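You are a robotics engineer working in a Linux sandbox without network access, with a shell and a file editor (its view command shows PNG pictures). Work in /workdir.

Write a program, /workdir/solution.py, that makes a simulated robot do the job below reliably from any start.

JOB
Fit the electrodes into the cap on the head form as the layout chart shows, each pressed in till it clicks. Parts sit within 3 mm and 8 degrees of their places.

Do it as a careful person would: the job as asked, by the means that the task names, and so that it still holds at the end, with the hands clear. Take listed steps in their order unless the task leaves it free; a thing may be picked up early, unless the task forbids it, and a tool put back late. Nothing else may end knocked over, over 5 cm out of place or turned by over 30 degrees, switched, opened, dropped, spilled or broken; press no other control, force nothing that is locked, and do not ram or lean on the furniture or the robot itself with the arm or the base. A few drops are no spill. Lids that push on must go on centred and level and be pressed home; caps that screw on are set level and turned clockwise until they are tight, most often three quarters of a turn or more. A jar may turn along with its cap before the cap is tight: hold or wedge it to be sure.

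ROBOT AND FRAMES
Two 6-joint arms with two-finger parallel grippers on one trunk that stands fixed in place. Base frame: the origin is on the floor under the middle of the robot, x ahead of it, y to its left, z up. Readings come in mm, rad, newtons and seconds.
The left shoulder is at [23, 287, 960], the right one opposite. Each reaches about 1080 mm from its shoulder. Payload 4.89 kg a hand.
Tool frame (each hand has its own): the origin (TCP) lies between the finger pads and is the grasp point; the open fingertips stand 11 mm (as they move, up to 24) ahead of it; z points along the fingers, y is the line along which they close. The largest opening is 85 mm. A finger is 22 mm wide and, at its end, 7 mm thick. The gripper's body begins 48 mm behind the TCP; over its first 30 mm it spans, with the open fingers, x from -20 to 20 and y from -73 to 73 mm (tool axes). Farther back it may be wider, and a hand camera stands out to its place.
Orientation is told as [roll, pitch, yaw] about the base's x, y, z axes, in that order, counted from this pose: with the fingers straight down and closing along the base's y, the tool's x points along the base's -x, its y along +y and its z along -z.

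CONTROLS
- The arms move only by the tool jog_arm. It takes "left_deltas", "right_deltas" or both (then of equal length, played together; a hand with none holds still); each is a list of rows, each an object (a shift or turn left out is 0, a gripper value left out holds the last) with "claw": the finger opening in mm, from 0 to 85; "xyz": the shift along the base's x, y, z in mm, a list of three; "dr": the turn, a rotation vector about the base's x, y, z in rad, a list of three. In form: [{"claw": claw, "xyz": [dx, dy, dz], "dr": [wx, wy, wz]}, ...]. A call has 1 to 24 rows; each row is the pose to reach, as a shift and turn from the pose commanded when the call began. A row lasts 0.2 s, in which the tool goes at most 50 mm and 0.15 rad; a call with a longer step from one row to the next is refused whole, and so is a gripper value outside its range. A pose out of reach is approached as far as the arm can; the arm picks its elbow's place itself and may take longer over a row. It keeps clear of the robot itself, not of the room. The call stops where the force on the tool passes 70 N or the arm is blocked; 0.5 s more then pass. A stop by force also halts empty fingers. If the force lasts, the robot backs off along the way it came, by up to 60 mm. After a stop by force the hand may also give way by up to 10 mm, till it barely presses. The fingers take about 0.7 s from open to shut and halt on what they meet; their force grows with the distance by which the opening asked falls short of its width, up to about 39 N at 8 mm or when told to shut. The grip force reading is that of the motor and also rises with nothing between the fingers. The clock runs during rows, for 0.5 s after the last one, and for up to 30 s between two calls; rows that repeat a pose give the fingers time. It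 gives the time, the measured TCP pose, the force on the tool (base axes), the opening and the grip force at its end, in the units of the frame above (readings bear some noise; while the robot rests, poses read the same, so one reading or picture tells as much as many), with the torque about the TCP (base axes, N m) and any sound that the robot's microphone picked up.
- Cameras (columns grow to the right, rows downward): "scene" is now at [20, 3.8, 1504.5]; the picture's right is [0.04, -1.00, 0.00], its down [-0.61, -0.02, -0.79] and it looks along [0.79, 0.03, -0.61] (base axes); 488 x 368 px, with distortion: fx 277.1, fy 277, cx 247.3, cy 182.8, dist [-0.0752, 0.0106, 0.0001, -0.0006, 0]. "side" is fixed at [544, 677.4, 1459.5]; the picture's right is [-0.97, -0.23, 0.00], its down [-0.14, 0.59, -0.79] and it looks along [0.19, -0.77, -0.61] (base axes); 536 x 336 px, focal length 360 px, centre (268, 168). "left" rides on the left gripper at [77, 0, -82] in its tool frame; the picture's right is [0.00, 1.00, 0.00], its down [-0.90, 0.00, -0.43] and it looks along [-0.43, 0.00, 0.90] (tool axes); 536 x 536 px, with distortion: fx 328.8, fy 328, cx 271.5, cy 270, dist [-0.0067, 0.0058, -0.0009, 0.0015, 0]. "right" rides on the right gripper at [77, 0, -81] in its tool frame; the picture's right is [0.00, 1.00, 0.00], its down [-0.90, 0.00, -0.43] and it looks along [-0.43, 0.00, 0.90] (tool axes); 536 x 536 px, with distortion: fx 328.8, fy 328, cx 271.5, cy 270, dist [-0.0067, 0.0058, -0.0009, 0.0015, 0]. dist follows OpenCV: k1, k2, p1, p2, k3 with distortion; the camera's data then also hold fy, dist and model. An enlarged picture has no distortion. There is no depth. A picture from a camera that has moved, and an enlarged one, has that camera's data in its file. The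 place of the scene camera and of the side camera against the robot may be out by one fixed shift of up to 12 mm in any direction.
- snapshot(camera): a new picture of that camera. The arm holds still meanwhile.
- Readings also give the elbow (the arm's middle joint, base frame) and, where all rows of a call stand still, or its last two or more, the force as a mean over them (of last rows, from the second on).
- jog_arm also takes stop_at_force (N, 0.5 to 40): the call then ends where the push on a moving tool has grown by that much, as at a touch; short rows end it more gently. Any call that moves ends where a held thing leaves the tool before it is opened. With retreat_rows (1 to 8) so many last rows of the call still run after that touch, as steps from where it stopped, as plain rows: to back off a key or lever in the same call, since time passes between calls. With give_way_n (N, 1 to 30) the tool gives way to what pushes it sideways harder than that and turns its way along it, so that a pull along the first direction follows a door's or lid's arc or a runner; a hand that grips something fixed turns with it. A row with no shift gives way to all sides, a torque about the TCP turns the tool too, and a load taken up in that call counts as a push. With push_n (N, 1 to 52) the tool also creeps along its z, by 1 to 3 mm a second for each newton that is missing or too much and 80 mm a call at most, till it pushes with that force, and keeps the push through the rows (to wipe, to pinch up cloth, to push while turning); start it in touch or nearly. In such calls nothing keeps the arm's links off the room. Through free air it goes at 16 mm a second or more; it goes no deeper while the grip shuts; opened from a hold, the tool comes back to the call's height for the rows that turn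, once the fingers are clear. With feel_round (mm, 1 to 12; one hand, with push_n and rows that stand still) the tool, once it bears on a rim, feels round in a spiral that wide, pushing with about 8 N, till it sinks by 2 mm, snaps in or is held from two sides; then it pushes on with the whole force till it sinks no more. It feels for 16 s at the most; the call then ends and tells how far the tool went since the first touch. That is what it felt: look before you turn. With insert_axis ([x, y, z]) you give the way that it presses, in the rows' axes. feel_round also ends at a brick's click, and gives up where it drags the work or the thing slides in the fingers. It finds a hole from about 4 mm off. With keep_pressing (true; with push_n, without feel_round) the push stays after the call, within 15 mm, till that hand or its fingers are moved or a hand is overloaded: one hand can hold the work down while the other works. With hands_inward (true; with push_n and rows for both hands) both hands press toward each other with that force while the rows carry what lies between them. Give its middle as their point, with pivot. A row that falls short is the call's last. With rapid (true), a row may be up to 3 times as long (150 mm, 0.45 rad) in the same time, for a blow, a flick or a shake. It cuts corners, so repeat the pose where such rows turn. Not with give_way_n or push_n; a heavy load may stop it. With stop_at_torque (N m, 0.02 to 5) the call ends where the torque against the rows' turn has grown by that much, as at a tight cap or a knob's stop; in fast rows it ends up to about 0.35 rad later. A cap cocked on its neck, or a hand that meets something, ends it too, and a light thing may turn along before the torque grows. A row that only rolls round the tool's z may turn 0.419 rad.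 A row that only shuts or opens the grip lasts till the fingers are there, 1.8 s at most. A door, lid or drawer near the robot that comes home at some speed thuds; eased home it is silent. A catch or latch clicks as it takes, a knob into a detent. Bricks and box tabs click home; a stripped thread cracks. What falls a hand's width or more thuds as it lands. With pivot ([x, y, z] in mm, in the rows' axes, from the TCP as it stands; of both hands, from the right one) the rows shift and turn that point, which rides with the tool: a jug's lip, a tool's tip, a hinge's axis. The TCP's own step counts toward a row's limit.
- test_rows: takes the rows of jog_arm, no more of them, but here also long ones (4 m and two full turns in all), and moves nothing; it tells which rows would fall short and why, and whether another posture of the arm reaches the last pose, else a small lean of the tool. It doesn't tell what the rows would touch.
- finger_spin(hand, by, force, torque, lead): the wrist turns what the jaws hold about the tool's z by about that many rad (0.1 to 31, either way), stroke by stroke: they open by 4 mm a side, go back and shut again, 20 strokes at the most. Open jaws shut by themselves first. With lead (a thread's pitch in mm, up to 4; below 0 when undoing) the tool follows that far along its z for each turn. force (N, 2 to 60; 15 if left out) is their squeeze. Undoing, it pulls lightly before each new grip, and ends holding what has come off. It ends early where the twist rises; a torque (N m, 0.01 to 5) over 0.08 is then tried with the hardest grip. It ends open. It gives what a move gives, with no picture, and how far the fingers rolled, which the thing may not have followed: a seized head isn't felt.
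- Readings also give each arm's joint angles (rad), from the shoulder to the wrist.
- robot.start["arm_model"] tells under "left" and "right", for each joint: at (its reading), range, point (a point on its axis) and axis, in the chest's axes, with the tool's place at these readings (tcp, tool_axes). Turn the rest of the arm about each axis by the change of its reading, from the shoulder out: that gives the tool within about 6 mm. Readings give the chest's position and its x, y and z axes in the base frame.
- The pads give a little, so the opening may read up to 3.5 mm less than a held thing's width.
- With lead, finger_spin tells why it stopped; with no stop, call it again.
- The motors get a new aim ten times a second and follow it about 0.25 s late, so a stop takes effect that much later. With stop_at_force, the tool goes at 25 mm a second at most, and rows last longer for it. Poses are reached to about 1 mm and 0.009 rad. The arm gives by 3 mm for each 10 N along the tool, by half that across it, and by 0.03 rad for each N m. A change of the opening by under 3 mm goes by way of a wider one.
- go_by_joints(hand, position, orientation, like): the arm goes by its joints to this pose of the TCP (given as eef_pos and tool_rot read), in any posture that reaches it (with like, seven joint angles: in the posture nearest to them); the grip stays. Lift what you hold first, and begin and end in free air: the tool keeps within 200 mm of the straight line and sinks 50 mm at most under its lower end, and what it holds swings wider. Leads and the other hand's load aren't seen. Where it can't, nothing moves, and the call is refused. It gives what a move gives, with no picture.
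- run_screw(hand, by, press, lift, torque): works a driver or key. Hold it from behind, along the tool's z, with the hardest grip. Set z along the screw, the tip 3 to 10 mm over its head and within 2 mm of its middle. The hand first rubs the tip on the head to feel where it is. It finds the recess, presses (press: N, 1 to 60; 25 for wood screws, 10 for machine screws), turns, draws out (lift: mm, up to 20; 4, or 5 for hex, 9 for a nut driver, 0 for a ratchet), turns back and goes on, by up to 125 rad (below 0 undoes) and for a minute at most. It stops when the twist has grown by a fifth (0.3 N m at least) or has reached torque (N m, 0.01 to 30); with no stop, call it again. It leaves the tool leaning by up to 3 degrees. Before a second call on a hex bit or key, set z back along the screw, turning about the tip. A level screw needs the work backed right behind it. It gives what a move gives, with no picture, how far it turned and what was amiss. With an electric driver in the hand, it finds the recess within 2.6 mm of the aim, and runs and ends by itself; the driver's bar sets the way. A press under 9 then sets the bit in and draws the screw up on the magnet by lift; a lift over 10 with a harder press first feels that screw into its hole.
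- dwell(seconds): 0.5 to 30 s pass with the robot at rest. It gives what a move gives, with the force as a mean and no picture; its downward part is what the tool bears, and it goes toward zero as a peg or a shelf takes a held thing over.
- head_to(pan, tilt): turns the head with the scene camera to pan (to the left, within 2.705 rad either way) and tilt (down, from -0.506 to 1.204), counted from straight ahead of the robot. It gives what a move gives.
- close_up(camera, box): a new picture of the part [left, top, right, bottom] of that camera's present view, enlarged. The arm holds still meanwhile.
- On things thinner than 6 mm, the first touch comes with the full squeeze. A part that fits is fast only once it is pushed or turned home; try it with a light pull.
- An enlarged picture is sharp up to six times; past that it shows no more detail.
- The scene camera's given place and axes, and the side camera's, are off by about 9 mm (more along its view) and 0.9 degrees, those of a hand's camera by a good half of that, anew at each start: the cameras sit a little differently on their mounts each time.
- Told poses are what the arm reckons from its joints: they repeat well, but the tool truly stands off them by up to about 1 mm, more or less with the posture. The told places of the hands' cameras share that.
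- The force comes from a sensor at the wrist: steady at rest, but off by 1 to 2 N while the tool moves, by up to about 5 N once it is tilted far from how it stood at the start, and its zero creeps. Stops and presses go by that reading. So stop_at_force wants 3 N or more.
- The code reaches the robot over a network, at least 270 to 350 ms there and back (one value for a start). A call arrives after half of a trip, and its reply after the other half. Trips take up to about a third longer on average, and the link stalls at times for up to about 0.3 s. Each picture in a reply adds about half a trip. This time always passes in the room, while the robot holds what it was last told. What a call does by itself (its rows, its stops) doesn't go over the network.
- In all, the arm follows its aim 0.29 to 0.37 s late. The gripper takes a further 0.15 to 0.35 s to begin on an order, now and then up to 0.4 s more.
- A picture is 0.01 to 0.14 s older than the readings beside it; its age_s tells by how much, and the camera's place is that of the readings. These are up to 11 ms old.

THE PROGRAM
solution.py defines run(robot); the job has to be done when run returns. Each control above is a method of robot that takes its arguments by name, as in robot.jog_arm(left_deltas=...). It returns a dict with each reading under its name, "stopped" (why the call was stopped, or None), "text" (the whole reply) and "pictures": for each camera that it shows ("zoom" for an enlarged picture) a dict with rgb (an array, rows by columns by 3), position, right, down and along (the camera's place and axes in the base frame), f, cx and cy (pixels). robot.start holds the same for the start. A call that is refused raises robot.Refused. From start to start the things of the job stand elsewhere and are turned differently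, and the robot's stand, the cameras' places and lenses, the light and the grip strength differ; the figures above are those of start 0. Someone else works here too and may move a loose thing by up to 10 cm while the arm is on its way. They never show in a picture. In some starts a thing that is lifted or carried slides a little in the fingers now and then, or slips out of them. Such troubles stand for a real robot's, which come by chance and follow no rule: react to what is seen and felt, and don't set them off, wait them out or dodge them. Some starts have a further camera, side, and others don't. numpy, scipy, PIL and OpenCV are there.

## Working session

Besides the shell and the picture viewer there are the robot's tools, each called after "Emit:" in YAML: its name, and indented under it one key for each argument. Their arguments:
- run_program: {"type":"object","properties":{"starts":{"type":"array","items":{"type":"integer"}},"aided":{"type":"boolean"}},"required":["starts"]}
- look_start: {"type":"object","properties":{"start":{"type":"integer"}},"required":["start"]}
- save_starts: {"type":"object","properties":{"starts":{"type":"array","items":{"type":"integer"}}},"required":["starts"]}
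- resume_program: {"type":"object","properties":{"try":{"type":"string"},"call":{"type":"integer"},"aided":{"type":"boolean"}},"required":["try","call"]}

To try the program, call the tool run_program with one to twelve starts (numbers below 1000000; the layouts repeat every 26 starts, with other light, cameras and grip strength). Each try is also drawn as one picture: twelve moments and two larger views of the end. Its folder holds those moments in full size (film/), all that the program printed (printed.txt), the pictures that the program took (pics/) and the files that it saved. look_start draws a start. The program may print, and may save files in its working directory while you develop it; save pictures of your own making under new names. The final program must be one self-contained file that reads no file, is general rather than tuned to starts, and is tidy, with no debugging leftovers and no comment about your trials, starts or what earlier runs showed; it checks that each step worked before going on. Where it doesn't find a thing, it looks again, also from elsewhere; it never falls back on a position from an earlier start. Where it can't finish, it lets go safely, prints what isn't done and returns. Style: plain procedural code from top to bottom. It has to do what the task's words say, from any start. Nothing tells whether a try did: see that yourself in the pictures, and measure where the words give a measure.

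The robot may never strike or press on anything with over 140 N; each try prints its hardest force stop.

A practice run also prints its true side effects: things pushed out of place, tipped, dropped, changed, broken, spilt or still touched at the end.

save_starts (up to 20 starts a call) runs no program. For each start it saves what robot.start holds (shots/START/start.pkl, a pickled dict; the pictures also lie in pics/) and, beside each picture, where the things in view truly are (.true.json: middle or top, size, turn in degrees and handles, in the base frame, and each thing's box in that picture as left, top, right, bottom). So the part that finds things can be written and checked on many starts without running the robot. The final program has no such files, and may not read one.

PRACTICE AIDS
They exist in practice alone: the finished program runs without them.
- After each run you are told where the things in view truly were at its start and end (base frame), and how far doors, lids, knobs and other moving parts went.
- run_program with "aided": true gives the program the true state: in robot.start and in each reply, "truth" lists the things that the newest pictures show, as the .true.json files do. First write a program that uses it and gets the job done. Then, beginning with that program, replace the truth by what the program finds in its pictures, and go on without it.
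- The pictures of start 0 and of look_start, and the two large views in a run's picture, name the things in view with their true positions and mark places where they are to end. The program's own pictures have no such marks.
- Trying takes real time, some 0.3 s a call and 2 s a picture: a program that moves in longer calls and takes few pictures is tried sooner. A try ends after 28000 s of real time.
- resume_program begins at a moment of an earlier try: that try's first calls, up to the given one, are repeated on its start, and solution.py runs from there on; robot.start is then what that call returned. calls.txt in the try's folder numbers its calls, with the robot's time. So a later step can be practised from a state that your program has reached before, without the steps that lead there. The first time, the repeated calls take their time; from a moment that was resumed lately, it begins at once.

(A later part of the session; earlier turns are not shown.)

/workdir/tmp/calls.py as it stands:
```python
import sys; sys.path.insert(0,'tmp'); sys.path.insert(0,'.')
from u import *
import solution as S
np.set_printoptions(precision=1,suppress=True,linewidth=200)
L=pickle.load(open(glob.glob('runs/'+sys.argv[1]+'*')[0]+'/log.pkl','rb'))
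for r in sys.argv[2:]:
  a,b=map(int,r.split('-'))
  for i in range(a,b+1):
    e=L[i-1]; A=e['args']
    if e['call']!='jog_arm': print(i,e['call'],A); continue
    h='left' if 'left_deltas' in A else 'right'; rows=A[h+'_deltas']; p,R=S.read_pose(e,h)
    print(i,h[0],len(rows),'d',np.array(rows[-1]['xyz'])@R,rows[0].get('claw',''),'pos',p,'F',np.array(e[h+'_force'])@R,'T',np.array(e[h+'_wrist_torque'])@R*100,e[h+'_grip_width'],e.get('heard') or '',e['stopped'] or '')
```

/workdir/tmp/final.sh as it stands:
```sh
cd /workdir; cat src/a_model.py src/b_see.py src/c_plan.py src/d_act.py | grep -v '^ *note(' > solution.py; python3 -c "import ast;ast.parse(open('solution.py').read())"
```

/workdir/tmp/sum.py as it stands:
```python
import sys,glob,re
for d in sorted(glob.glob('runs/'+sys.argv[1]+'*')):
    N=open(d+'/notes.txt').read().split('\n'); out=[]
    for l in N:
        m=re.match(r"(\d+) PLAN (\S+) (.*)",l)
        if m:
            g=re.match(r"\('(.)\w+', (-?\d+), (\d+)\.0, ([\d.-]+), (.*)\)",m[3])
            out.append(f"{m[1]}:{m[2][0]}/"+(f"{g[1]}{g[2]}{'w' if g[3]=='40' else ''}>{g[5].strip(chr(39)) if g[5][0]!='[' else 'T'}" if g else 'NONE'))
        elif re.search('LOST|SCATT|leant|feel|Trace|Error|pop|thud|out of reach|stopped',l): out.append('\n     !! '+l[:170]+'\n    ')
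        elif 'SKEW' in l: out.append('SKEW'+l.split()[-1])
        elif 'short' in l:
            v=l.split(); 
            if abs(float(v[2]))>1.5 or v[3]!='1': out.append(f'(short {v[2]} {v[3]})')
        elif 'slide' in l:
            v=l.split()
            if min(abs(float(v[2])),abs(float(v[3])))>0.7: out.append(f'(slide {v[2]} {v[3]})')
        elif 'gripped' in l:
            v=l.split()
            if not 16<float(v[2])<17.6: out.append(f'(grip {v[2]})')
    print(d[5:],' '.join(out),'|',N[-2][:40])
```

Emit:
run_program:
  starts: [62,69]
  aided: true

```text
start 62: the program ran to its end; ended at 910 s after 407 calls; force stops 0; side effects: none; picture: runs/020_start62/film.png
truly, at the start (base frame, mm): cap electrode middle [761.0, 58.0, 734.0], turned -68.0 degrees; cap electrode middle [687.0, -292.0, 734.0], turned 180.0 degrees; cap electrode middle [712.0, 3.0, 734.0], turned 0.0 degrees; cap electrode middle [661.0, -17.0, 734.0], turned -161.0 degrees; cap electrode middle [708.0, -197.0, 734.0], turned 20.0 degrees; cap electrode middle [860.0, -39.0, 734.0], turned 159.0 degrees; cap electrode middle [659.0, -74.0, 734.0], turned -84.0 degrees; cap electrode middle [920.0, 149.0, 734.0], turned -77.0 degrees; cap electrode middle [916.0, 204.0, 734.0], turned -179.0 degrees; cap electrode middle [678.0, -159.0, 728.0], turned 134.0 degrees; cap electrode middle [768.0, 108.0, 734.0], turned -61.0 degrees
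truly, at the end (base frame, mm): cap electrode middle [721.0, -57.0, 935.0], turned -134.0 degrees; cap electrode middle [746.0, -82.0, 951.0], turned -157.0 degrees; cap electrode middle [774.0, -110.0, 957.0], turned 89.0 degrees; cap electrode middle [752.0, -182.0, 923.0], turned 122.0 degrees; cap electrode middle [726.0, -158.0, 928.0], turned -104.0 degrees; cap electrode middle [702.0, -132.0, 923.0], turned -180.0 degrees; cap electrode middle [748.0, -136.0, 949.0], turned -173.0 degrees; cap electrode middle [823.0, -61.0, 928.0], turned -82.0 degrees; cap electrode middle [847.0, -87.0, 923.0], turned 123.0 degrees; cap electrode middle [797.0, -37.0, 923.0], turned -27.0 degrees; cap electrode middle [801.0, -83.0, 949.0], turned 20.0 degrees
truly, parts that move: electrode box catch turns from 0 (shut) to 90 (open) degrees: 0 at the start, 0 to 0 on the way, 0 at the end; electrode box lid turns from 0 (shut) to 105 (open) degrees: -0 at the start, -0 to -0 on the way, -0 at the end; white mailer right inner wall turns from 90 (shut) to 0 (open) degrees: 0 at the start, 0 to 0 on the way, 0 at the end; white mailer right outer wall turns from 90 (shut) to 0 (open) degrees: -0 at the start, -0 to -0 on the way, -0 at the end; white mailer right front ear turns from 90 (shut) to 0 (open) degrees: -0 at the start, -0 to -0 on the way, -0 at the end; white mailer right back ear turns from 90 (shut) to 0 (open) degrees: 0 at the start, 0 to 0 on the way, 0 at the end; white mailer right lid wing turns from 90 (shut) to 0 (open) degrees: 0 at the start, 0 to 0 on the way, 0 at the end; white mailer right wall top turns from 90 (shut) to 0 (open) degrees: 0 at the start, 0 to 0 on the way, 0 at the end
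All 11 electrodes are fitted and have clicked.

start 69: the program ran to its end; ended at 1170 s after 532 calls; force stops 0; side effects: none; picture: runs/020_start69/film.png
truly, at the start (base frame, mm): cap electrode middle [531.0, 401.0, 734.0], turned -66.0 degrees; cap electrode middle [1029.0, 192.0, 734.0], turned 99.0 degrees; cap electrode middle [741.0, 362.0, 734.0], turned -108.0 degrees; cap electrode middle [820.0, 50.0, 734.0], turned 150.0 degrees; cap electrode middle [952.0, 346.0, 734.0], turned -84.0 degrees; cap electrode middle [945.0, 223.0, 734.0], turned -63.0 degrees; cap electrode middle [805.0, 139.0, 734.0], turned -114.0 degrees; cap electrode middle [760.0, 448.0, 734.0], turned 152.0 degrees; cap electrode middle [569.0, 254.0, 734.0], turned -6.0 degrees; cap electrode middle [853.0, 385.0, 734.0], turned 5.0 degrees; cap electrode middle [616.0, 462.0, 734.0], turned 19.0 degrees; white mailer right inner wall middle [400.0, 561.0, 721.0], turned to 0.0 degrees (shut 90.0, open 0.0); white mailer right wall top middle [380.0, 581.0, 721.0], turned to 0.0 degrees (shut 90.0, open 0.0); white mailer right outer wall middle [359.0, 601.0, 721.0], turned to -0.0 degrees (shut 90.0, open 0.0); white mailer right front ear middle [301.0, 551.0, 721.0], turned to -0.0 degrees (shut 90.0, open 0.0); white mailer right back ear middle [409.0, 660.0, 721.0], turned to 0.0 degrees (shut 90.0, open 0.0)
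truly, at the end (base frame, mm): cap electrode middle [764.0, 226.0, 935.0], turned -50.0 degrees; cap electrode middle [1029.0, 192.0, 734.0], turned 99.0 degrees; cap electrode middle [889.0, 257.0, 923.0], turned 69.0 degrees; cap electrode middle [839.0, 207.0, 923.0], turned 143.0 degrees; cap electrode middle [865.0, 231.0, 928.0], turned -43.0 degrees; cap electrode middle [843.0, 253.0, 949.0], turned -174.0 degrees; cap electrode middle [790.0, 306.0, 949.0], turned -52.0 degrees; cap electrode middle [768.0, 328.0, 928.0], turned -112.0 degrees
truly, parts that move: white mailer right inner wall turns from 90 (shut) to 0 (open) degrees: 0 at the start, 0 to 0 on the way, 0 at the end; white mailer right wall top turns from 90 (shut) to 0 (open) degrees: 0 at the start, 0 to 0 on the way, 0 at the end; white mailer right outer wall turns from 90 (shut) to 0 (open) degrees: -0 at the start, -0 to -0 on the way, -0 at the end; white mailer right front ear turns from 90 (shut) to 0 (open) degrees: -0 at the start, -0 to -0 on the way, -0 at the end; white mailer right back ear turns from 90 (shut) to 0 (open) degrees: 0 at the start, 0 to 0 on the way, 0 at the end; white mailer right lid wing turns from 90 (shut) to 0 (open) degrees: 0 at the start, 0 to 0 on the way, 0 at the end; electrode box lid turns from 0 (shut) to 105 (open) degrees: -0 at the start, -0 to -0 on the way, -0 at the end; electrode box catch turns from 0 (shut) to 90 (open) degrees: 0 at the start, 0 to 0 on the way, 0 at the end
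Not done: no yellow electrode is in FCz.
```

```bash
cd /workdir && python tmp/sum.py 020; sed -n '104,120p;268,290p' runs/019_start62/calls.txt | tr '\n' ';'; echo; grep -v "press\|calib\|search" runs/020_start62/notes.txt | awk '$1>100 && $1<125' | cut -c1-140; python tmp/calls.py 020_start62 108-118
```

```text
020_start62 88:b/l-45>CP4 (slide -1.81 -2.21) 113:b/l-30>C4 137:b/l-30>C2 164:b/r-120>T 172:g/r-30>Cz 196:r/r-15>CP3 218:r/r-30>C1 (slide -3.72 -0.79) 242:y/r0>FCz (slide -1.76 -2.33) (short 2.21 1) 264:r/r-30>C3 (slide -9.04 -2.12) 292:o/l0>Fz 314:r/l-30>FC3 340:b/r-120>T 367:b/l60>T 385:b/l-15>FC4 | 407 real 1105.36 cpu 109.61
020_start69 58:r/l0>T 79:r/l55>CP3 106:r/l-45>C3 130:r/l-30>C1 152:r/l0>T 175:r/l-30>FC3 199:g/l-30>Cz 222:b/l0>CP4 244:b/l0>C2 269:y/NONE 272:b/l0>C4 
     !! 280    >> jog_arm stopped in row 9 (left hand): the held thing left the tool; the commanded pose is now the measured one None []
     
     !! 280 LOST
     293:b/l60>T 314:b/l0>C4 (slide 1.55 1.31) 337:o/l0>Fz 360:b/l-30>FC4 385:y/NONE 454:y/NONE 459:y/NONE 466:y/NONE | 532 real 1381. cpu 127.24
104 256.6 s jog_arm;105 258.5 s jog_arm;106 263.5 s jog_arm;107 268.5 s jog_arm;108 268.9 s close_up;109 271.8 s jog_arm;110 273.2 s jog_arm;111 274.6 s jog_arm;112 275.9 s jog_arm;113 277.3 s jog_arm;114 278.6 s jog_arm;115 280.0 s jog_arm;116 282.5 s jog_arm;117 284.4 s jog_arm;118 293.7 s jog_arm;119 294.1 s snapshot;120 294.8 s close_up;268 638.4 s jog_arm;269 638.8 s snapshot;270 642.6 s jog_arm;271 643.0 s snapshot;272 646.2 s jog_arm;273 646.5 s snapshot;274 649.7 s jog_arm;275 650.1 s snapshot;276 652.5 s jog_arm;277 652.9 s snapshot;278 656.0 s jog_arm;279 656.4 s snapshot;280 660.8 s jog_arm;281 661.1 s snapshot;282 665.8 s jog_arm;283 666.2 s snapshot;284 668.7 s jog_arm;285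 669.1 s snapshot;286 674.5 s jog_arm;287 679.6 s jog_arm;288 680.0 s snapshot;289 685.3 s jog_arm;290 689.3 s jog_arm;
104    >> jog_arm None snap []
105 short -0.76 1
113 standing 0.1 [919.64,151.22,737.66] 1.
113 PLAN blue ('left', -30, 29.0, 1.2, 'C4')
116 before [ 0.32,-0.02,-0.2 , 0.11]
119 gripped 16.7 [-0.5,-0.1,-0.4] [-0.76, 1.53, 0.  ]
122 slide -9.65 -0.7
108 l 2 d [-0.4 -0.  -0.2]  pos [858.7 -71.5 941.6] F [-2.8 -2.1 -3.1] T [-18.5 -22.1   6. ] 16.7  
109 l 3 d [0. 0. 0.] 29.0 pos [858.7 -71.5 941.6] F [ 0.6 -0.9  0.9] T [-12.  -14.2   1.4] 29.5  
110 l 5 d [-22.7  -0.2 -22.6]  pos [880.4 -62.  960.6] F [ 0.3 -1.   1.2] T [-12.4 -12.6   1.2] 29.5  
111 l 18 d [-279.8  -39.5    5.1]  pos [919.4 190.6 840.4] F [0.3 0.5 0.6] T [11.2 -2.  -0.4] 29.5  
112 snapshot {'camera': 'left'}
113 close_up {'camera': 'left', 'box': [213, 195, 341, 323]}
114 l 3 d [0. 0. 0.] 29.0 pos [919.4 190.6 840.5] F [0.3 0.7 0.6] T [13.8 -2.  -1.4] 29.5  
115 l 17 d [ 30.1 -39.9  11.4]  pos [892.6 154.8 815.2] F [ 0.3 -0.   0.2] T [ -0.3 -16.3  -1. ] 29.5  
116 close_up {'camera': 'left', 'box': [171, 137, 385, 351]}
117 l 10 d [-0.1 -0.  44.7]  pos [914.6 150.4 776.9] F [ 0.5 -0.1 -0.4] T [  0.7 -18.4  -0.4] 29.5  
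118 l 8 d [ 9.   0.  15.6]  pos [914.6 150.6 758.4] F [ 0.2 -0.2  0. ] T [ -2.3 -14.   -1. ] 29.5  
```

```bash
cd /workdir && sed -n '250,268p' runs/019_start62/calls.txt | tr '\n' ';'; cat > solution.py <<'E'
def run(robot):
    s = robot.start
    print({k: s.get(k) for k in ("clock", "left_eef_pos", "left_tool_rot", "left_force", "left_grip_width", "left_gripper_force", "stopped", "heard")})
    r = robot.snapshot(camera="left")
E
```

```text
250 591.5 s jog_arm;251 593.5 s jog_arm;252 595.5 s jog_arm;253 600.0 s jog_arm;254 601.9 s jog_arm;255 606.5 s jog_arm;256 610.6 s jog_arm;257 611.0 s snapshot;258 616.6 s jog_arm;259 618.0 s jog_arm;260 618.3 s snapshot;261 624.0 s jog_arm;262 627.9 s jog_arm;263 628.3 s snapshot;264 631.7 s jog_arm;265 632.0 s snapshot;266 634.6 s jog_arm;267 635.0 s snapshot;268 638.4 s jog_arm;
```

Emit:
resume_program:
  try: "019_start62"
  call: 111
  aided: true

```text
start 62: the program ran to its end; ended at 275 s after 1 calls; force stops 0; side effects: cap electrode cp4 is still touched; picture: runs/021_start62/film.png
truly, at the start (base frame, mm): cap electrode middle [761.0, 58.0, 734.0], turned -68.0 degrees; cap electrode middle [687.0, -292.0, 734.0], turned 180.0 degrees; cap electrode middle [712.0, 3.0, 734.0], turned 0.0 degrees; cap electrode middle [661.0, -17.0, 734.0], turned -161.0 degrees; cap electrode middle [708.0, -197.0, 734.0], turned 20.0 degrees; cap electrode middle [860.0, -39.0, 734.0], turned 159.0 degrees; cap electrode middle [659.0, -74.0, 734.0], turned -84.0 degrees; cap electrode middle [920.0, 149.0, 734.0], turned -77.0 degrees; cap electrode middle [916.0, 204.0, 734.0], turned -179.0 degrees; cap electrode middle [678.0, -159.0, 728.0], turned 134.0 degrees; cap electrode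 middle [768.0, 108.0, 734.0], turned -61.0 degrees
truly, at the end (base frame, mm): cap electrode middle [761.0, 58.0, 734.0], turned -68.0 degrees; cap electrode middle [687.0, -292.0, 734.0], turned 180.0 degrees; cap electrode middle [712.0, 3.0, 734.0], turned 0.0 degrees; cap electrode middle [661.0, -17.0, 734.0], turned -161.0 degrees; cap electrode middle [708.0, -197.0, 734.0], turned 20.0 degrees; cap electrode middle [860.0, -39.0, 734.0], turned 159.0 degrees; cap electrode middle [659.0, -74.0, 734.0], turned -84.0 degrees; cap electrode middle [994.0, 260.0, 729.0], turned 126.0 degrees; cap electrode middle [678.0, -159.0, 728.0], turned 134.0 degrees; cap electrode middle [852.0, -85.0, 927.0], turned 45.0 degrees; cap layout chart middle [1042.0, -197.0, 853.0], turned -155.0 degrees
truly, parts that move: electrode box catch turns from 0 (shut) to 90 (open) degrees: 0 at the start, 0 to 0 on the way, 0 at the end; electrode box lid turns from 0 (shut) to 105 (open) degrees: -0 at the start, -0 to -0 on the way, -0 at the end; white mailer right inner wall turns from 90 (shut) to 0 (open) degrees: 0 at the start, 0 to 0 on the way, 0 at the end; white mailer right wall top turns from 90 (shut) to 0 (open) degrees: 0 at the start, 0 to 0 on the way, 0 at the end; white mailer right outer wall turns from 90 (shut) to 0 (open) degrees: -0 at the start, -0 to -0 on the way, -0 at the end; white mailer right front ear turns from 90 (shut) to 0 (open) degrees: -0 at the start, -0 to -0 on the way, -0 at the end; white mailer right back ear turns from 90 (shut) to 0 (open) degrees: 0 at the start, 0 to 0 on the way, 0 at the end
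{'clock': 274.6, 'left_eef_pos': [857.4, -73.7, 947.2], 'left_tool_rot': [0.487, 0.177, -3.056], 'left_force': [-0.9, -0.2, 0.9], 'left_grip_width': 16.7, 'left_gripper_force': 27.4, 'stopped': None, 'heard': None}
```

```bash
cd /workdir && sh tmp/final.sh && cmp solution.py tmp/final_019.py && echo same && wc solution.py && ls && ls tries 2>/dev/null | tail -30
```

```text
same
 1548  9194 75980 solution.py
pics
runs
shots
solution.py
src
start0
tmp
```

```bash
cd /workdir && ls runs | tail -40 && ls runs/019_start63 && sed -n 1,520p solution.py
```

```text
011_start51
011_start54
011_start58
012_start39
013_start17
014_start48
014_start49
014_start50
014_start53
014_start55
014_start56
014_start57
014_start59
014_start60
014_start84
015_start0
016_start0
016_start12
016_start24
016_start6
017_start6
018_start0
018_start1
018_start3
018_start6
019_start61
019_start62
019_start63
019_start64
019_start65
019_start66
019_start67
019_start68
019_start69
019_start70
019_start71
019_start72
020_start62
020_start69
021_start62
calls.txt
film
film.png
pics
printed.txt
solution.py
"""Fit the coloured electrodes into the cap on the head form, as the layout chart shows.

The head form and the chart are found with the scene camera. Each hand's camera is then
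calibrated on the cap's holders, the chart is read and the table is searched. One by one the
electrodes are inspected, gripped, measured in the fingers and pressed in till they click.
One that lies, or that no hand can take straight to its holder, is first stood on a free spot.

Lengths are in mm, angles in rad and forces in N. A pose is (position, rotation matrix) in the
base frame. All that is known about the room is kept in one dict, `world`.
"""
import cv2
import numpy as np
from scipy.ndimage import distance_transform_edt, map_coordinates
from scipy.optimize import least_squares, minimize
from scipy.sparse.csgraph import dijkstra
from scipy.spatial.transform import Rotation

# ---------------------------------------------------------------- dimensions

AHEAD, LEFT, UP = np.eye(3)
SIDE = {"left": 1, "right": -1}
FINGERS_DOWN = np.diag([-1.0, 1.0, -1.0])
UPPER_ARM, FOREARM, WRIST_ASIDE, WRIST_LINK, TOOL_LENGTH = 425.0, 392.0, 134.0, 100.0, 242.0
MAX_STRETCH = 810.0
LINK_RADII = np.array([63, 63, 63, 57, 50, 50, 50, 50, 50, 46, 46, 49, 49, 46, 46, 46], float)
POSTURE_SCALE = np.array([800.0, 1.0, 1.0, 300.0, 300.0, 150.0])
PAD_HALF_WIDTH, PAD_TIP, OPEN, WIDE_OPEN = 11.0, 23.8, 29.0, 40.0
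GIVE_ALONG, GIVE_ACROSS = 0.3, 0.15
CAMERA_PLACE = np.array([77.0, 0.0, -81.55])
CAMERA_AXES = Rotation.from_euler("YZ", [-0.4448, np.pi / 2]).as_matrix()

# An electrode is told by the middle of its coloured body and its axis, from the pin to the top.
BODY_RADIUS, BODY_HALF, PIN_RADIUS, PIN_LENGTH = 8.5, 9.0, 4.5, 9.0
BODY_PROFILE = ((9.0, 7.4), (7.8, 8.5), (-8.2, 8.5), (-9.0, 7.7))
DIRECTIONS = np.array([(np.cos(angle), np.sin(angle)) for angle in np.arange(32) * np.pi / 16])

# The head's frame: origin on the middle holder, x away from the face. Sites are (row, column).
NOMINAL_TABLE, HEAD_HEIGHT, RACK_HEIGHT = 720.0, 231.9, 15.0
CAP = (np.array([0.0, 0.0, -77.7]), np.array([93.5, 74.5, 66.0]))
FACE = (np.array([-6.0, 0.0, -120.0]), np.array([94.0, 76.0, 100.0]))
NOSE = (np.array([-94.0, 0.0, -137.0]), np.array([21.0, 20.0, 24.0]))
CHIN = (np.array([-46.0, 0.0, -176.0]), np.array([54.0, 50.0, 46.0]))
EARS = (np.array([8.0, 0.0, -140.0]), np.array([42.0, 82.0, 56.0]))
NECK = (np.array([7.0, 0.0, -225.0]), np.array([55.0, 52.0, 90.0]))
PLUG = (np.array([88.0, -14.0, -167.0]), np.array([102.0, 14.0, -129.0]))
FOOT_PLATE = np.array([82.0, 77.0])
RIM_RADIUS, BORE_RADIUS, CHAMFER, HOLDER_LENGTH = 9.82, 5.15, 1.2, 12.0
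QUARTER = {(0, 0): (0.0, 0.0, 0.0, 0.0, 0.0, 1.0),
           (1, 0): (38.5, 0.0, -5.3, 0.274, 0.0, 0.962),
           (2, 0): (72.2, 0.0, -20.9, 0.566, 0.0, 0.824),
           (0, 1): (0.0, 35.6, -7.0, 0.0, 0.386, 0.922),
           (1, 1): (37.4, 34.9, -12.2, 0.273, 0.387, 0.881),
           (0, 2): (0.0, 65.3, -26.8, 0.0, 0.728, 0.686),
           (1, 2): (34.2, 63.9, -31.8, 0.259, 0.724, 0.640)}
SITES = [(-2, 0)] + [(row, col) for row in (-1, 0, 1) for col in (2, 1, 0, -1, -2)] + [(2, 0)]
NAMES = "Fz FC4 FC2 FCz FC1 FC3 C4 C2 Cz C1 C3 CP4 CP2 CPz CP1 CP3 Pz".split()
HOLDERS, NORMALS = np.hsplit(np.array(
    [np.multiply(QUARTER[abs(row), abs(col)], [np.sign(row), np.sign(col), 1] * 2)
     for row, col in SITES]), 2)

# The chart's frame: origin on its middle disc, x up the leaning board, z out of its face.
CHART_LEAN, CHART_HEIGHT = 0.51, 140.5
CHART_PITCH = np.array([49.8, 47.2])
CHART_LOW, CHART_HIGH = np.array([-159.0, -277.0]), np.array([141.0, 143.0])
DISCS = np.c_[SITES * CHART_PITCH, np.zeros(len(SITES))]

# Hue from, hue to, least and most saturation, in a picture balanced on the table's wood.
WOOD_TINT = np.array([1.26, 1.0, 0.70])
COLOURS = {"red": (-15, 11, 0.48, 1), "orange": (11, 26, 0.62, 1), "yellow": (33, 60, 0.59, 1),
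           "green": (70, 165, 0.28, 1), "blue": (200, 245, 0.40, 1)}
WOOD = (22, 38, 0.27, 0.59)

# The table is mapped in square cells, from a corner at the robot's right.
MAP_CORNER, MAP_CELL, MAP_SHAPE = np.array([200.0, -900.0]), 2.0, (500, 900)


# ---------------------------------------------------------------- geometry

def norm(vectors):
    return np.linalg.norm(vectors, axis=-1)


def unit(vectors):
    return vectors / np.maximum(norm(vectors), 1e-9)[..., None]


def turn(rotation_vectors):
    return Rotation.from_rotvec(rotation_vectors).as_matrix()


def turn_between(start, end):
    """The shortest turn that takes one direction to another."""
    normal = np.cross(start, end)
    return turn(unit(normal) * np.arctan2(norm(normal), (start * end).sum(-1))[..., None])


def to_base(pose, points):
    return pose[0] + points @ pose[1].T


def to_local(pose, points):
    return (points - pose[0]) @ pose[1]


def round_about(axis, count):
    """Evenly spread unit vectors at right angles to an axis."""
    first = unit(np.cross(axis, LEFT if abs(axis[1]) < 0.9 else AHEAD))
    angles = np.arange(count)[:, None] * 2 * np.pi / count
    return first * np.cos(angles) + np.cross(axis, first) * np.sin(angles)


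def rest_height(axis):
    """How high an electrode's centre is above its lowest point."""
    level = norm(axis[:2])
    return max(BODY_HALF * abs(axis[2]) + BODY_RADIUS * level,
               (BODY_HALF + PIN_LENGTH) * axis[2] + PIN_RADIUS * level)


def ellipsoid_distance(points, ellipsoid):
    scaled = (points - ellipsoid[0]) / ellipsoid[1]
    return norm(scaled) * (norm(scaled) - 1) / np.maximum(norm(scaled / ellipsoid[1]), 1e-9)


def box_distance(points, low, high):
    outside = np.maximum(np.subtract(low, points), np.subtract(points, high))
    return norm(np.maximum(outside, 0)) + np.minimum(outside.max(-1), 0)


# ---------------------------------------------------------------- the arm's reach and clearance
# A posture is the arm's heading, its wrist's place out and up from the shoulder, and the
# tool's pitch, lean and spin. Straight lines between postures stay within reach.

def other_hand(hand):
    return "left" if hand == "right" else "right"


def shoulder(hand):
    return np.array([60.0, 420.0 * SIDE[hand], 960.0])


def to_postures(hand, positions, rotations):
    rotations = np.reshape(rotations, (-1, 3, 3))
    wrist = positions - TOOL_LENGTH * rotations[:, :, 2] - shoulder(hand)
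    radius = np.maximum(norm(wrist[:, :2]), WRIST_ASIDE + 1)
    heading = np.arctan2(wrist[:, 1], wrist[:, 0]) + np.arcsin(SIDE[hand] * WRIST_ASIDE / radius)
    local = turn(-heading[:, None] * UP) @ rotations @ FINGERS_DOWN
    pitch = -np.arctan2(local[:, 0, 2], local[:, 2, 2])
    lean = -np.arcsin(np.clip(local[:, 1, 2], -1, 1))
    spin = np.arctan2(local[:, 1, 0], local[:, 1, 1])
    out = np.sqrt(radius ** 2 - WRIST_ASIDE ** 2) - WRIST_LINK * np.cos(pitch)
    return np.c_[heading, out, wrist[:, 2] - WRIST_LINK * np.sin(pitch), pitch, lean, spin]


def from_postures(hand, postures):
    """The tool's positions and rotations, and the centres of spheres round the forearm and wrist."""
    heading, out, up, pitch, lean, spin = postures.T[:, :, None]
    outward = np.cos(heading) * AHEAD + np.sin(heading) * LEFT
    inward = SIDE[hand] * np.cross(outward, UP)
    first = shoulder(hand) + out * outward + up * UP
    second = first + WRIST_ASIDE * inward
    third = second + WRIST_LINK * (np.cos(pitch) * outward + np.sin(pitch) * UP)
    stretch = np.hypot(out, up)
    cosine = (FOREARM ** 2 + stretch ** 2 - UPPER_ARM ** 2) / (2 * FOREARM * stretch)
    slope = np.arctan2(up, out) - np.arccos(np.clip(cosine, -1, 1))
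    to_elbow = -np.cos(slope) * outward - np.sin(slope) * UP
    rotations = (turn(heading * UP) @ turn(-pitch * LEFT) @ turn(lean * AHEAD)
                 @ turn(spin * UP) @ FINGERS_DOWN)
    links = [first + 7 * inward + length * to_elbow for length in (-10, 18, 45, 85, 125, 165, 210, 260, 310)]
    links += [first + inward * length for length in (70, 105)]
    links += [second + (third - second) * part for part in (-0.15, 0.2, 0.6)]
    links += [third + rotations[:, :, 2] * length for length in (-18, 15)]
    return third + TOOL_LENGTH * rotations[:, :, 2], rotations, np.stack(links, 1)


def strain(postures):
    """A cost for coming near the arm's limits; infinite beyond them."""
    heading, out, up, pitch, lean, spin = postures.T
    stretch = np.hypot(out, up)
    allowed = ((stretch < MAX_STRETCH) & (out > 200) & (abs(heading) < 1.5) & (pitch > -0.95)
               & (pitch < 1.25) & (abs(lean) < 1.2) & (abs(spin) < 2.85))
    cost = np.maximum(stretch - 770, 0) / 40 + 0.3 * (pitch ** 2 + lean ** 2) + 0.04 * spin ** 2
    return np.where(allowed, cost, np.inf)


def tool_spheres(opening):
    """Spheres (x, y, z, radius) in the tool's frame round the gripper and, last, its camera."""
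    tip = PAD_TIP - 13 * (opening / 85) ** 2.3
    finger = [(x, 3.5, z, 4.5) for x in (-7.5, 0, 7.5) for z in (-3.5, -10, -18)]
    finger += [(-3, 8, -14, 7), (3, 8, -14, 7), (0, 9, -25, 11), (0, 12, -36, 14),
               (-9, 8, -46, 13), (9, 8, -46, 13), (0, 22, -52, 16), (0, 34, -73, 15)]
    half = [(x, opening / 2 + y, tip + z, radius) for x, y, z, radius in finger]
    half += [(0, 49 + opening / 9, -65 - opening / 4, 18), (0, 26, -84, 26)]
    spheres = [(x, side * y, z, radius) for side in (-1, 1) for x, y, z, radius in half]
    spheres += [(0, 0, z, 45) for z in (-105, -135, -165, -195)]
    spheres += [(0, 0, -75, 34), (-34, 0, -99, 31), (52, 0, -115, 22), (82, 0, -95, 30)]
    return np.array(spheres, float)


def body_spheres(hand, postures, opening, held=None):
    """The centres and radii of the spheres round the forearm, the wrist, the tool and what it holds."""
    positions, rotations, links = from_postures(hand, postures)
    spheres = tool_spheres(opening)
    if held is not None:
        spheres = np.vstack([np.r_[held["centre"] - 5 * held["axis"], 15], spheres])
    centres = positions[:, None] + spheres[:, :3] @ rotations.transpose(0, 2, 1)
    return np.concatenate([links, centres], 1), np.r_[LINK_RADII, spheres[:, 3]]


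def map_cells(points):
    cells = np.rint((points[..., :2] - MAP_CORNER) / MAP_CELL).astype(int)
    return tuple(np.clip(cells[..., i], 0, MAP_SHAPE[i] - 1) for i in (0, 1))


def head_distance(world, points):
    """The distance from the head form, its foot plate and the cap with its plug, but not the holders."""
    local = to_local(world["head"], points)
    rounded = [ellipsoid_distance(local, part) for part in (CAP, FACE, NOSE, CHIN, EARS, NECK)]
    plate = box_distance(local, [*-FOOT_PLATE, -240], [*FOOT_PLATE, -224])
    return np.min([*rounded, plate, box_distance(local, *PLUG)], 0)


def chart_distance(world, points):
    """The distance from the chart, the boards in line with it and the wall behind."""
    if world["chart"] is None:
        return np.full(points.shape[:-1], np.inf)
    local = to_local(world["chart"], points)
    board = box_distance(local, [-400, CHART_LOW[1], -400], [CHART_HIGH[0], CHART_HIGH[1] + 500, 0])
    return np.minimum(board, 170 - (points - world["chart"][0]) @ world["head"][1][:, 0])


def holder_balls(world, ignore_site=None):
    """Spheres (centre, radius) round the holders and the electrodes fitted in them."""
    return [(to_base(world["head"], HOLDERS[site] + lift * NORMALS[site]), 11.5)
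            for site in range(len(SITES)) if site != ignore_site
            for lift in ([-7, 9] if site in world["fitted"] else [-7])]


def parked(world, hand):
    """The posture in which an arm waits: up and to its own side, clear of the head form."""
    bearing = 0 if world["head"] is None else np.arctan2(world["head"][0][1], world["head"][0][0])
    heading = SIDE[hand] * np.clip(0.45 + 1.6 * SIDE[hand] * bearing, 0.45, 1.0)
    return np.array([heading, 250, 480, 0, 0, -heading])


def clearance(world, hand, postures, opening, held=None, ignore_site=None, ignore_place=None):
    """For each posture: the arm's least distance from any thing, and from the table top or itself."""
    centres, radii = body_spheres(hand, postures, opening, held)
    height = centres[..., 2] - world["table"]
    distance = np.hypot(world["room"][map_cells(centres)], np.maximum(height - RACK_HEIGHT, 0))
    idle = body_spheres(other_hand(hand), parked(world, other_hand(hand))[None], OPEN)
    balls = [(centre, radius + 70) for centre, radius in zip(idle[0][0], idle[1]) if radius > 30]
    balls += [(one["centre"], 13) for one in world["loose"]
              if ignore_place is None or norm(one["centre"] - ignore_place) > 15]
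    if world["head"] is not None:
        distance = np.min([distance, head_distance(world, centres), chart_distance(world, centres) - 6], 0)
        balls += holder_balls(world, ignore_site)
    for centre, radius in balls:
        distance = np.minimum(distance, norm(centres - centre) - radius)
    camera = norm(centres[:, :len(LINK_RADII)] - centres[:, -1:]) - LINK_RADII - 20
    return (distance - radii).min(1), np.minimum((height - radii).min(1), camera.min(1))


def sample_line(start, end):
    """Postures along a straight line, no part of the arm moving much over 12 mm a step."""
    return np.linspace(start, end, int(norm((end - start) * POSTURE_SCALE) / 12) + 2)


def strew_corners(hand, ends, count):
    """Postures that a path may pass through: behind, above and all round its ends and middle."""
    positions, rotations, _ = from_postures(hand, ends)
    corners = [to_postures(hand, positions - back * rotations[:, :, 2], rotations) for back in (30, 80)]
    anchors = np.vstack([ends, ends.mean(0)])
    corners += [anchors + [0, -draw, lift, 0, 0, 0] for lift in (50, 120, 220) for draw in (0, 70, 160)]
    corners += [anchors * [1, 0.8, 0, slant, slant, 1] + [0, 0, 330, 0, 0, 0] for slant in (0, 1)]
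    random = np.random.default_rng(count)
    steps = (random.normal(size=(count, 6)) + [0, -0.5, 1, 0, 0, 0]) * random.uniform(10, 110, (count, 1))
    corners.append(anchors[np.arange(count) % 3] + steps / POSTURE_SCALE)
    corners = np.vstack(corners)
    return corners[np.isfinite(strain(corners))]


def plan_path(world, hand, goal):
    """A short, clear path to a posture, and the clearance along it; None if there is none."""
    ends = np.array([to_postures(hand, *world["pose"][hand])[0], goal])

    def gaps(postures):
        return np.minimum(*clearance(world, hand, postures, world["opening"][hand], world["held"][hand]))

    def clear(postures):
        needed = at_ends - 2 + norm((postures[:, None] - ends) * POSTURE_SCALE) / 16
        return gaps(postures) > np.minimum(needed.min(1), 20)

    at_ends = gaps(ends)
    for count in (0, 120, 400, 700):
        corners = strew_corners(hand, ends, count)
        corners = np.vstack([ends, corners[clear(corners)]])
        lengths = norm((corners[:, None] - corners) * POSTURE_SCALE)
        lengths = 40 + lengths + count * (lengths / 100) ** 2
        for _ in range(200):
            toward_goal = dijkstra(lengths, indices=1, return_predecessors=True)[1]
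            if toward_goal[0] < 0:
                break
            path, here = [], 0
            while here != 1:
                onward = toward_goal[here]
                path.append(sample_line(corners[here], corners[onward]))
                if not clear(path[-1]).all():
                    lengths[here, onward] = lengths[onward, here] = np.inf
                    break
                here = onward
            else:
                return np.vstack(path), gaps(np.vstack(path))
    return None


# ---------------------------------------------------------------- moving

def read_pose(reading, hand):
    turned = Rotation.from_euler("xyz", reading[f"{hand}_tool_rot"]).as_matrix()
    return np.array(reading[f"{hand}_eef_pos"], float), turned @ FINGERS_DOWN


def follow(world, hand, poses, opening=None, **options):
    """Take the tool through poses, a row each. False if it was stopped, fell short or leant on a thing."""
    for first in range(0, len(poses), 20):
        chunk = poses[first:first + 20]
        position, rotation = world["pose"][hand]
        rows = [{"xyz": (place - position).tolist(),
                 "dr": Rotation.from_matrix(turned @ rotation.T).as_rotvec().tolist()}
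                for place, turned in chunk]
        if opening is not None:
            rows[0]["claw"] = world["opening"][hand] = float(opening)
        reading = world["robot"].jog_arm(**{f"{hand}_deltas": rows}, **options)
        world["reading"] = reading
        heard = str(reading.get("heard"))
        world["clicks"] += heard.count("snap") - heard.count("pop")
        if reading["stopped"] or "out of reach" in reading["text"] or "leant on" in reading["text"]:
            world["pose"][hand] = read_pose(reading, hand)
            return False
        world["pose"][hand] = chunk[-1]
    return True


def move_straight(world, hand, position, rotation, step=25.0, rest=1, **options):
    start, turned = world["pose"][hand]
    swing = Rotation.from_matrix(rotation @ turned.T).as_rotvec()
    count = int(max(norm(position - start) / step, norm(swing) / 0.1)) + 1
    poses = [(start + (position - start) * part, turn(swing * part) @ turned)
             for part in np.arange(1, count + 1) / count]
    return follow(world, hand, poses + poses[-1:] * rest, **options)


def shift(world, hand, offset, **options):
    position, rotation = world["pose"][hand]
    return move_straight(world, hand, position + offset, rotation, **options)


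def set_fingers(world, hand, opening):
    follow(world, hand, [world["pose"][hand]] * 3, opening)
    world["opening"][hand] = max(opening, world["reading"][f"{hand}_grip_width"])


def travel(world, hand, goal):
    """Go to a posture, slowly where room is scant. False if there is no way or it was stopped."""
    planned = plan_path(world, hand, goal)
    if planned is None:
        return False
    path, gaps = planned
    positions, rotations, _ = from_postures(hand, path)
    swings = Rotation.from_matrix(rotations[1:] @ rotations[:-1].transpose(0, 2, 1)).magnitude()
    rows = np.maximum(norm(np.diff(positions, axis=0)) / 38, swings / 0.125) / np.clip(gaps[1:] / 30, 0.25, 1)
    rows = np.r_[0, np.cumsum(rows)]
    times = np.linspace(0, rows[-1], int(rows[-1]) + 2)[1:]
    postures = np.array([np.interp(times, rows, column) for column in path.T]).T
    poses = list(zip(*from_postures(hand, postures)[:2]))
    return follow(world, hand, poses + poses[-1:])


def park(world, hand):
    goal = parked(world, hand)
    if norm(world["pose"][hand][0] - from_postures(hand, goal[None])[0][0]) < 10:
        return True
    return travel(world, hand, goal)


def take_turn(world, hand):
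    """Go by this hand's own measure of the room, and get the other hand out of its way."""
    world["active"] = hand
    if hand in world["head_for"]:
        world["head"] = world["head_for"][hand]
        world["table"] = world["head"][0][2] - HEAD_HEIGHT
    return park(world, other_hand(hand))


# ---------------------------------------------------------------- pictures
# A view is a picture without distortion, with its camera's pose, focal length and centre.

def project(view, points):
    local = to_local(view["pose"], points)
    return view["centre"] + view["f"] * local[..., :2] / np.maximum(local[..., 2:], 1.0)


def pixel_rays(view, pixels):
    flat = (pixels - view["centre"]) / view["f"]
    return unit(np.concatenate([flat, np.ones_like(flat[..., :1])], -1) @ view["pose"][1].T)


def at_height(view, pixels, height):
    rays, origin = pixel_rays(view, pixels), view["pose"][0]
    return origin + rays * (height - origin[2:]) / np.minimum(rays[..., 2:], -1e-3)


def pixels_per_mm(view, point):
    return view["f"] / max(to_local(view["pose"], point)[2], 1.0)


def sample(image, pixels, outside=0.0):
    return map_coordinates(image.astype(np.float32), [pixels[..., 1], pixels[..., 0]],
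                           order=1, cval=outside)


def despeckle(mask, size=3):
    return cv2.morphologyEx(np.uint8(mask), cv2.MORPH_OPEN, np.ones((size, size)))


def colour_masks(image):
    hue, saturation, value = cv2.split(cv2.cvtColor(cv2.GaussianBlur(image, (0, 0), 0.7),
                                                    cv2.COLOR_RGB2HSV))
    hue = (hue + 60) % 360 - 60
    vivid = saturation * value > 0.05
    return {name: vivid & (hue > low) & (hue <= high) & (saturation > least) & (saturation <= most)
            for name, (low, high, least, most) in {**COLOURS, "wood": WOOD}.items()}


def mounted(told, mount):
    return to_base(told, mount[:3]), told[1] @ turn(mount[3:])


def hand_camera(world, hand):
    """The pose that a hand's camera has now."""
    tool = world["pose"][hand]
    return mounted((to_base(tool, CAMERA_PLACE), tool[1] @ CAMERA_AXES), world["mount"][hand])


def make_view(world, camera, picture):
    image = picture["rgb"].astype(np.float32) / 255
    if picture.get("dist") is not None:
        lens = np.array([[picture["f"], 0, picture["cx"]], [0, picture["f"], picture["cy"]], [0, 0, 1]])
        real = lens.copy()
        real[1, 1] = picture.get("fy", picture["f"])
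        image = cv2.undistort(image, real, np.array(picture["dist"], float), None, lens)
    axes = np.array([picture["right"], picture["down"], picture["along"]], float).T
    told = np.array(picture["position"], float), Rotation.from_matrix(axes).as_matrix()
    return {"camera": camera, "image": image * world["gain"][camera], "told": told,
            "pose": mounted(told, world["mount"][camera]), "f": picture["f"],
            "centre": np.array([picture["cx"], picture["cy"]], float)}


def table_points(world, reach, step):
    """A grid on the table top round the head form."""
    steps = np.arange(-reach, reach + 1, step)
    points = to_base(world["head"], np.stack(np.meshgrid(steps, steps, [-HEAD_HEIGHT]), -1).reshape(-1, 3))
    return points[(norm(points[:, :2] - world["head"][0][:2]) <= reach)
                  & (head_distance(world, points + 12 * UP) > 8) & (chart_distance(world, points) > 0)]


def balance(world, view):
    """Set a camera's colour gains so that the wood round the head form has its usual tint."""
    pixels = project(view, table_points(world, 300, 10))
    colours = np.stack([sample(view["image"][..., channel], pixels) for channel in range(3)], -1)
    hue, saturation, value = cv2.cvtColor(colours[None], cv2.COLOR_RGB2HSV)[0].T
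    wood = (hue > 8) & (hue < 60) & (saturation > 0.15) & (value > 0.25) & (value < 0.97)
    if wood.sum() > 60:
        wood &= saturation > 0.75 * np.percentile(saturation[wood], 75)
        tint = np.median(colours[wood] / colours[wood][:, 1:2], 0)
        gain = (WOOD_TINT / tint).astype(np.float32)
        world["gain"][view["camera"]] = world["gain"][view["camera"]] * gain
        view["image"] = view["image"] * gain


def look(world, camera, target=None, radius=None):
    """Take a picture; with a target, an enlarged one of the given radius round it."""
    if target is None:
        view = make_view(world, camera, world["robot"].snapshot(camera=camera)["pictures"][camera])
        if world["head"] is not None:
            balance(world, view)
        world["wide"][camera] = view
    else:
        wide = dict(world["wide"][camera])
        if camera in SIDE:
            wide["pose"] = hand_camera(world, camera)
        size = np.array(wide["image"].shape[1::-1])
        half = np.clip(radius * pixels_per_mm(wide, target), size[1] / 12, size[1] / 2) * size / size[1]
        middle = np.clip(project(wide, target), half, size - half)
        box = [int(round(edge)) for edge in np.r_[middle - half, middle + half]]
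        picture = world["robot"].close_up(camera=camera, box=box)["pictures"]["zoom"]
        view = make_view(world, camera, picture)
    if camera in SIDE:
        rotation = view["told"][1] @ CAMERA_AXES.T
        world["pose"][camera] = view["told"][0] - rotation @ CAMERA_PLACE, rotation
    view["grey"] = view["image"].mean(2)
    view["masks"] = colour_masks(view["image"])
    return view


def patches(mask):
    """A picture of a mask's patches, numbered from 1, and their middles and areas with notches filled."""
    count, labels = cv2.connectedComponents(despeckle(mask))
    middles, areas = np.zeros((count - 1, 2)), np.zeros(count - 1)
    for index in range(count - 1):
        pixels = cv2.findNonZero(np.uint8(labels == index + 1))
        hull = cv2.moments(cv2.convexHull(pixels))
        middles[index] = np.array([hull["m10"], hull["m01"]]) / max(hull["m00"], 1)
        areas[index] = np.clip(hull["m00"], len(pixels), 1.6 * len(pixels))
    return labels, middles, areas


def electrode_patches(view, colour, height):
    """The patches of a colour. One that is too large for an electrode at this height is cut at its waist."""
    labels, middles, areas = patches(view["masks"][colour])
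```

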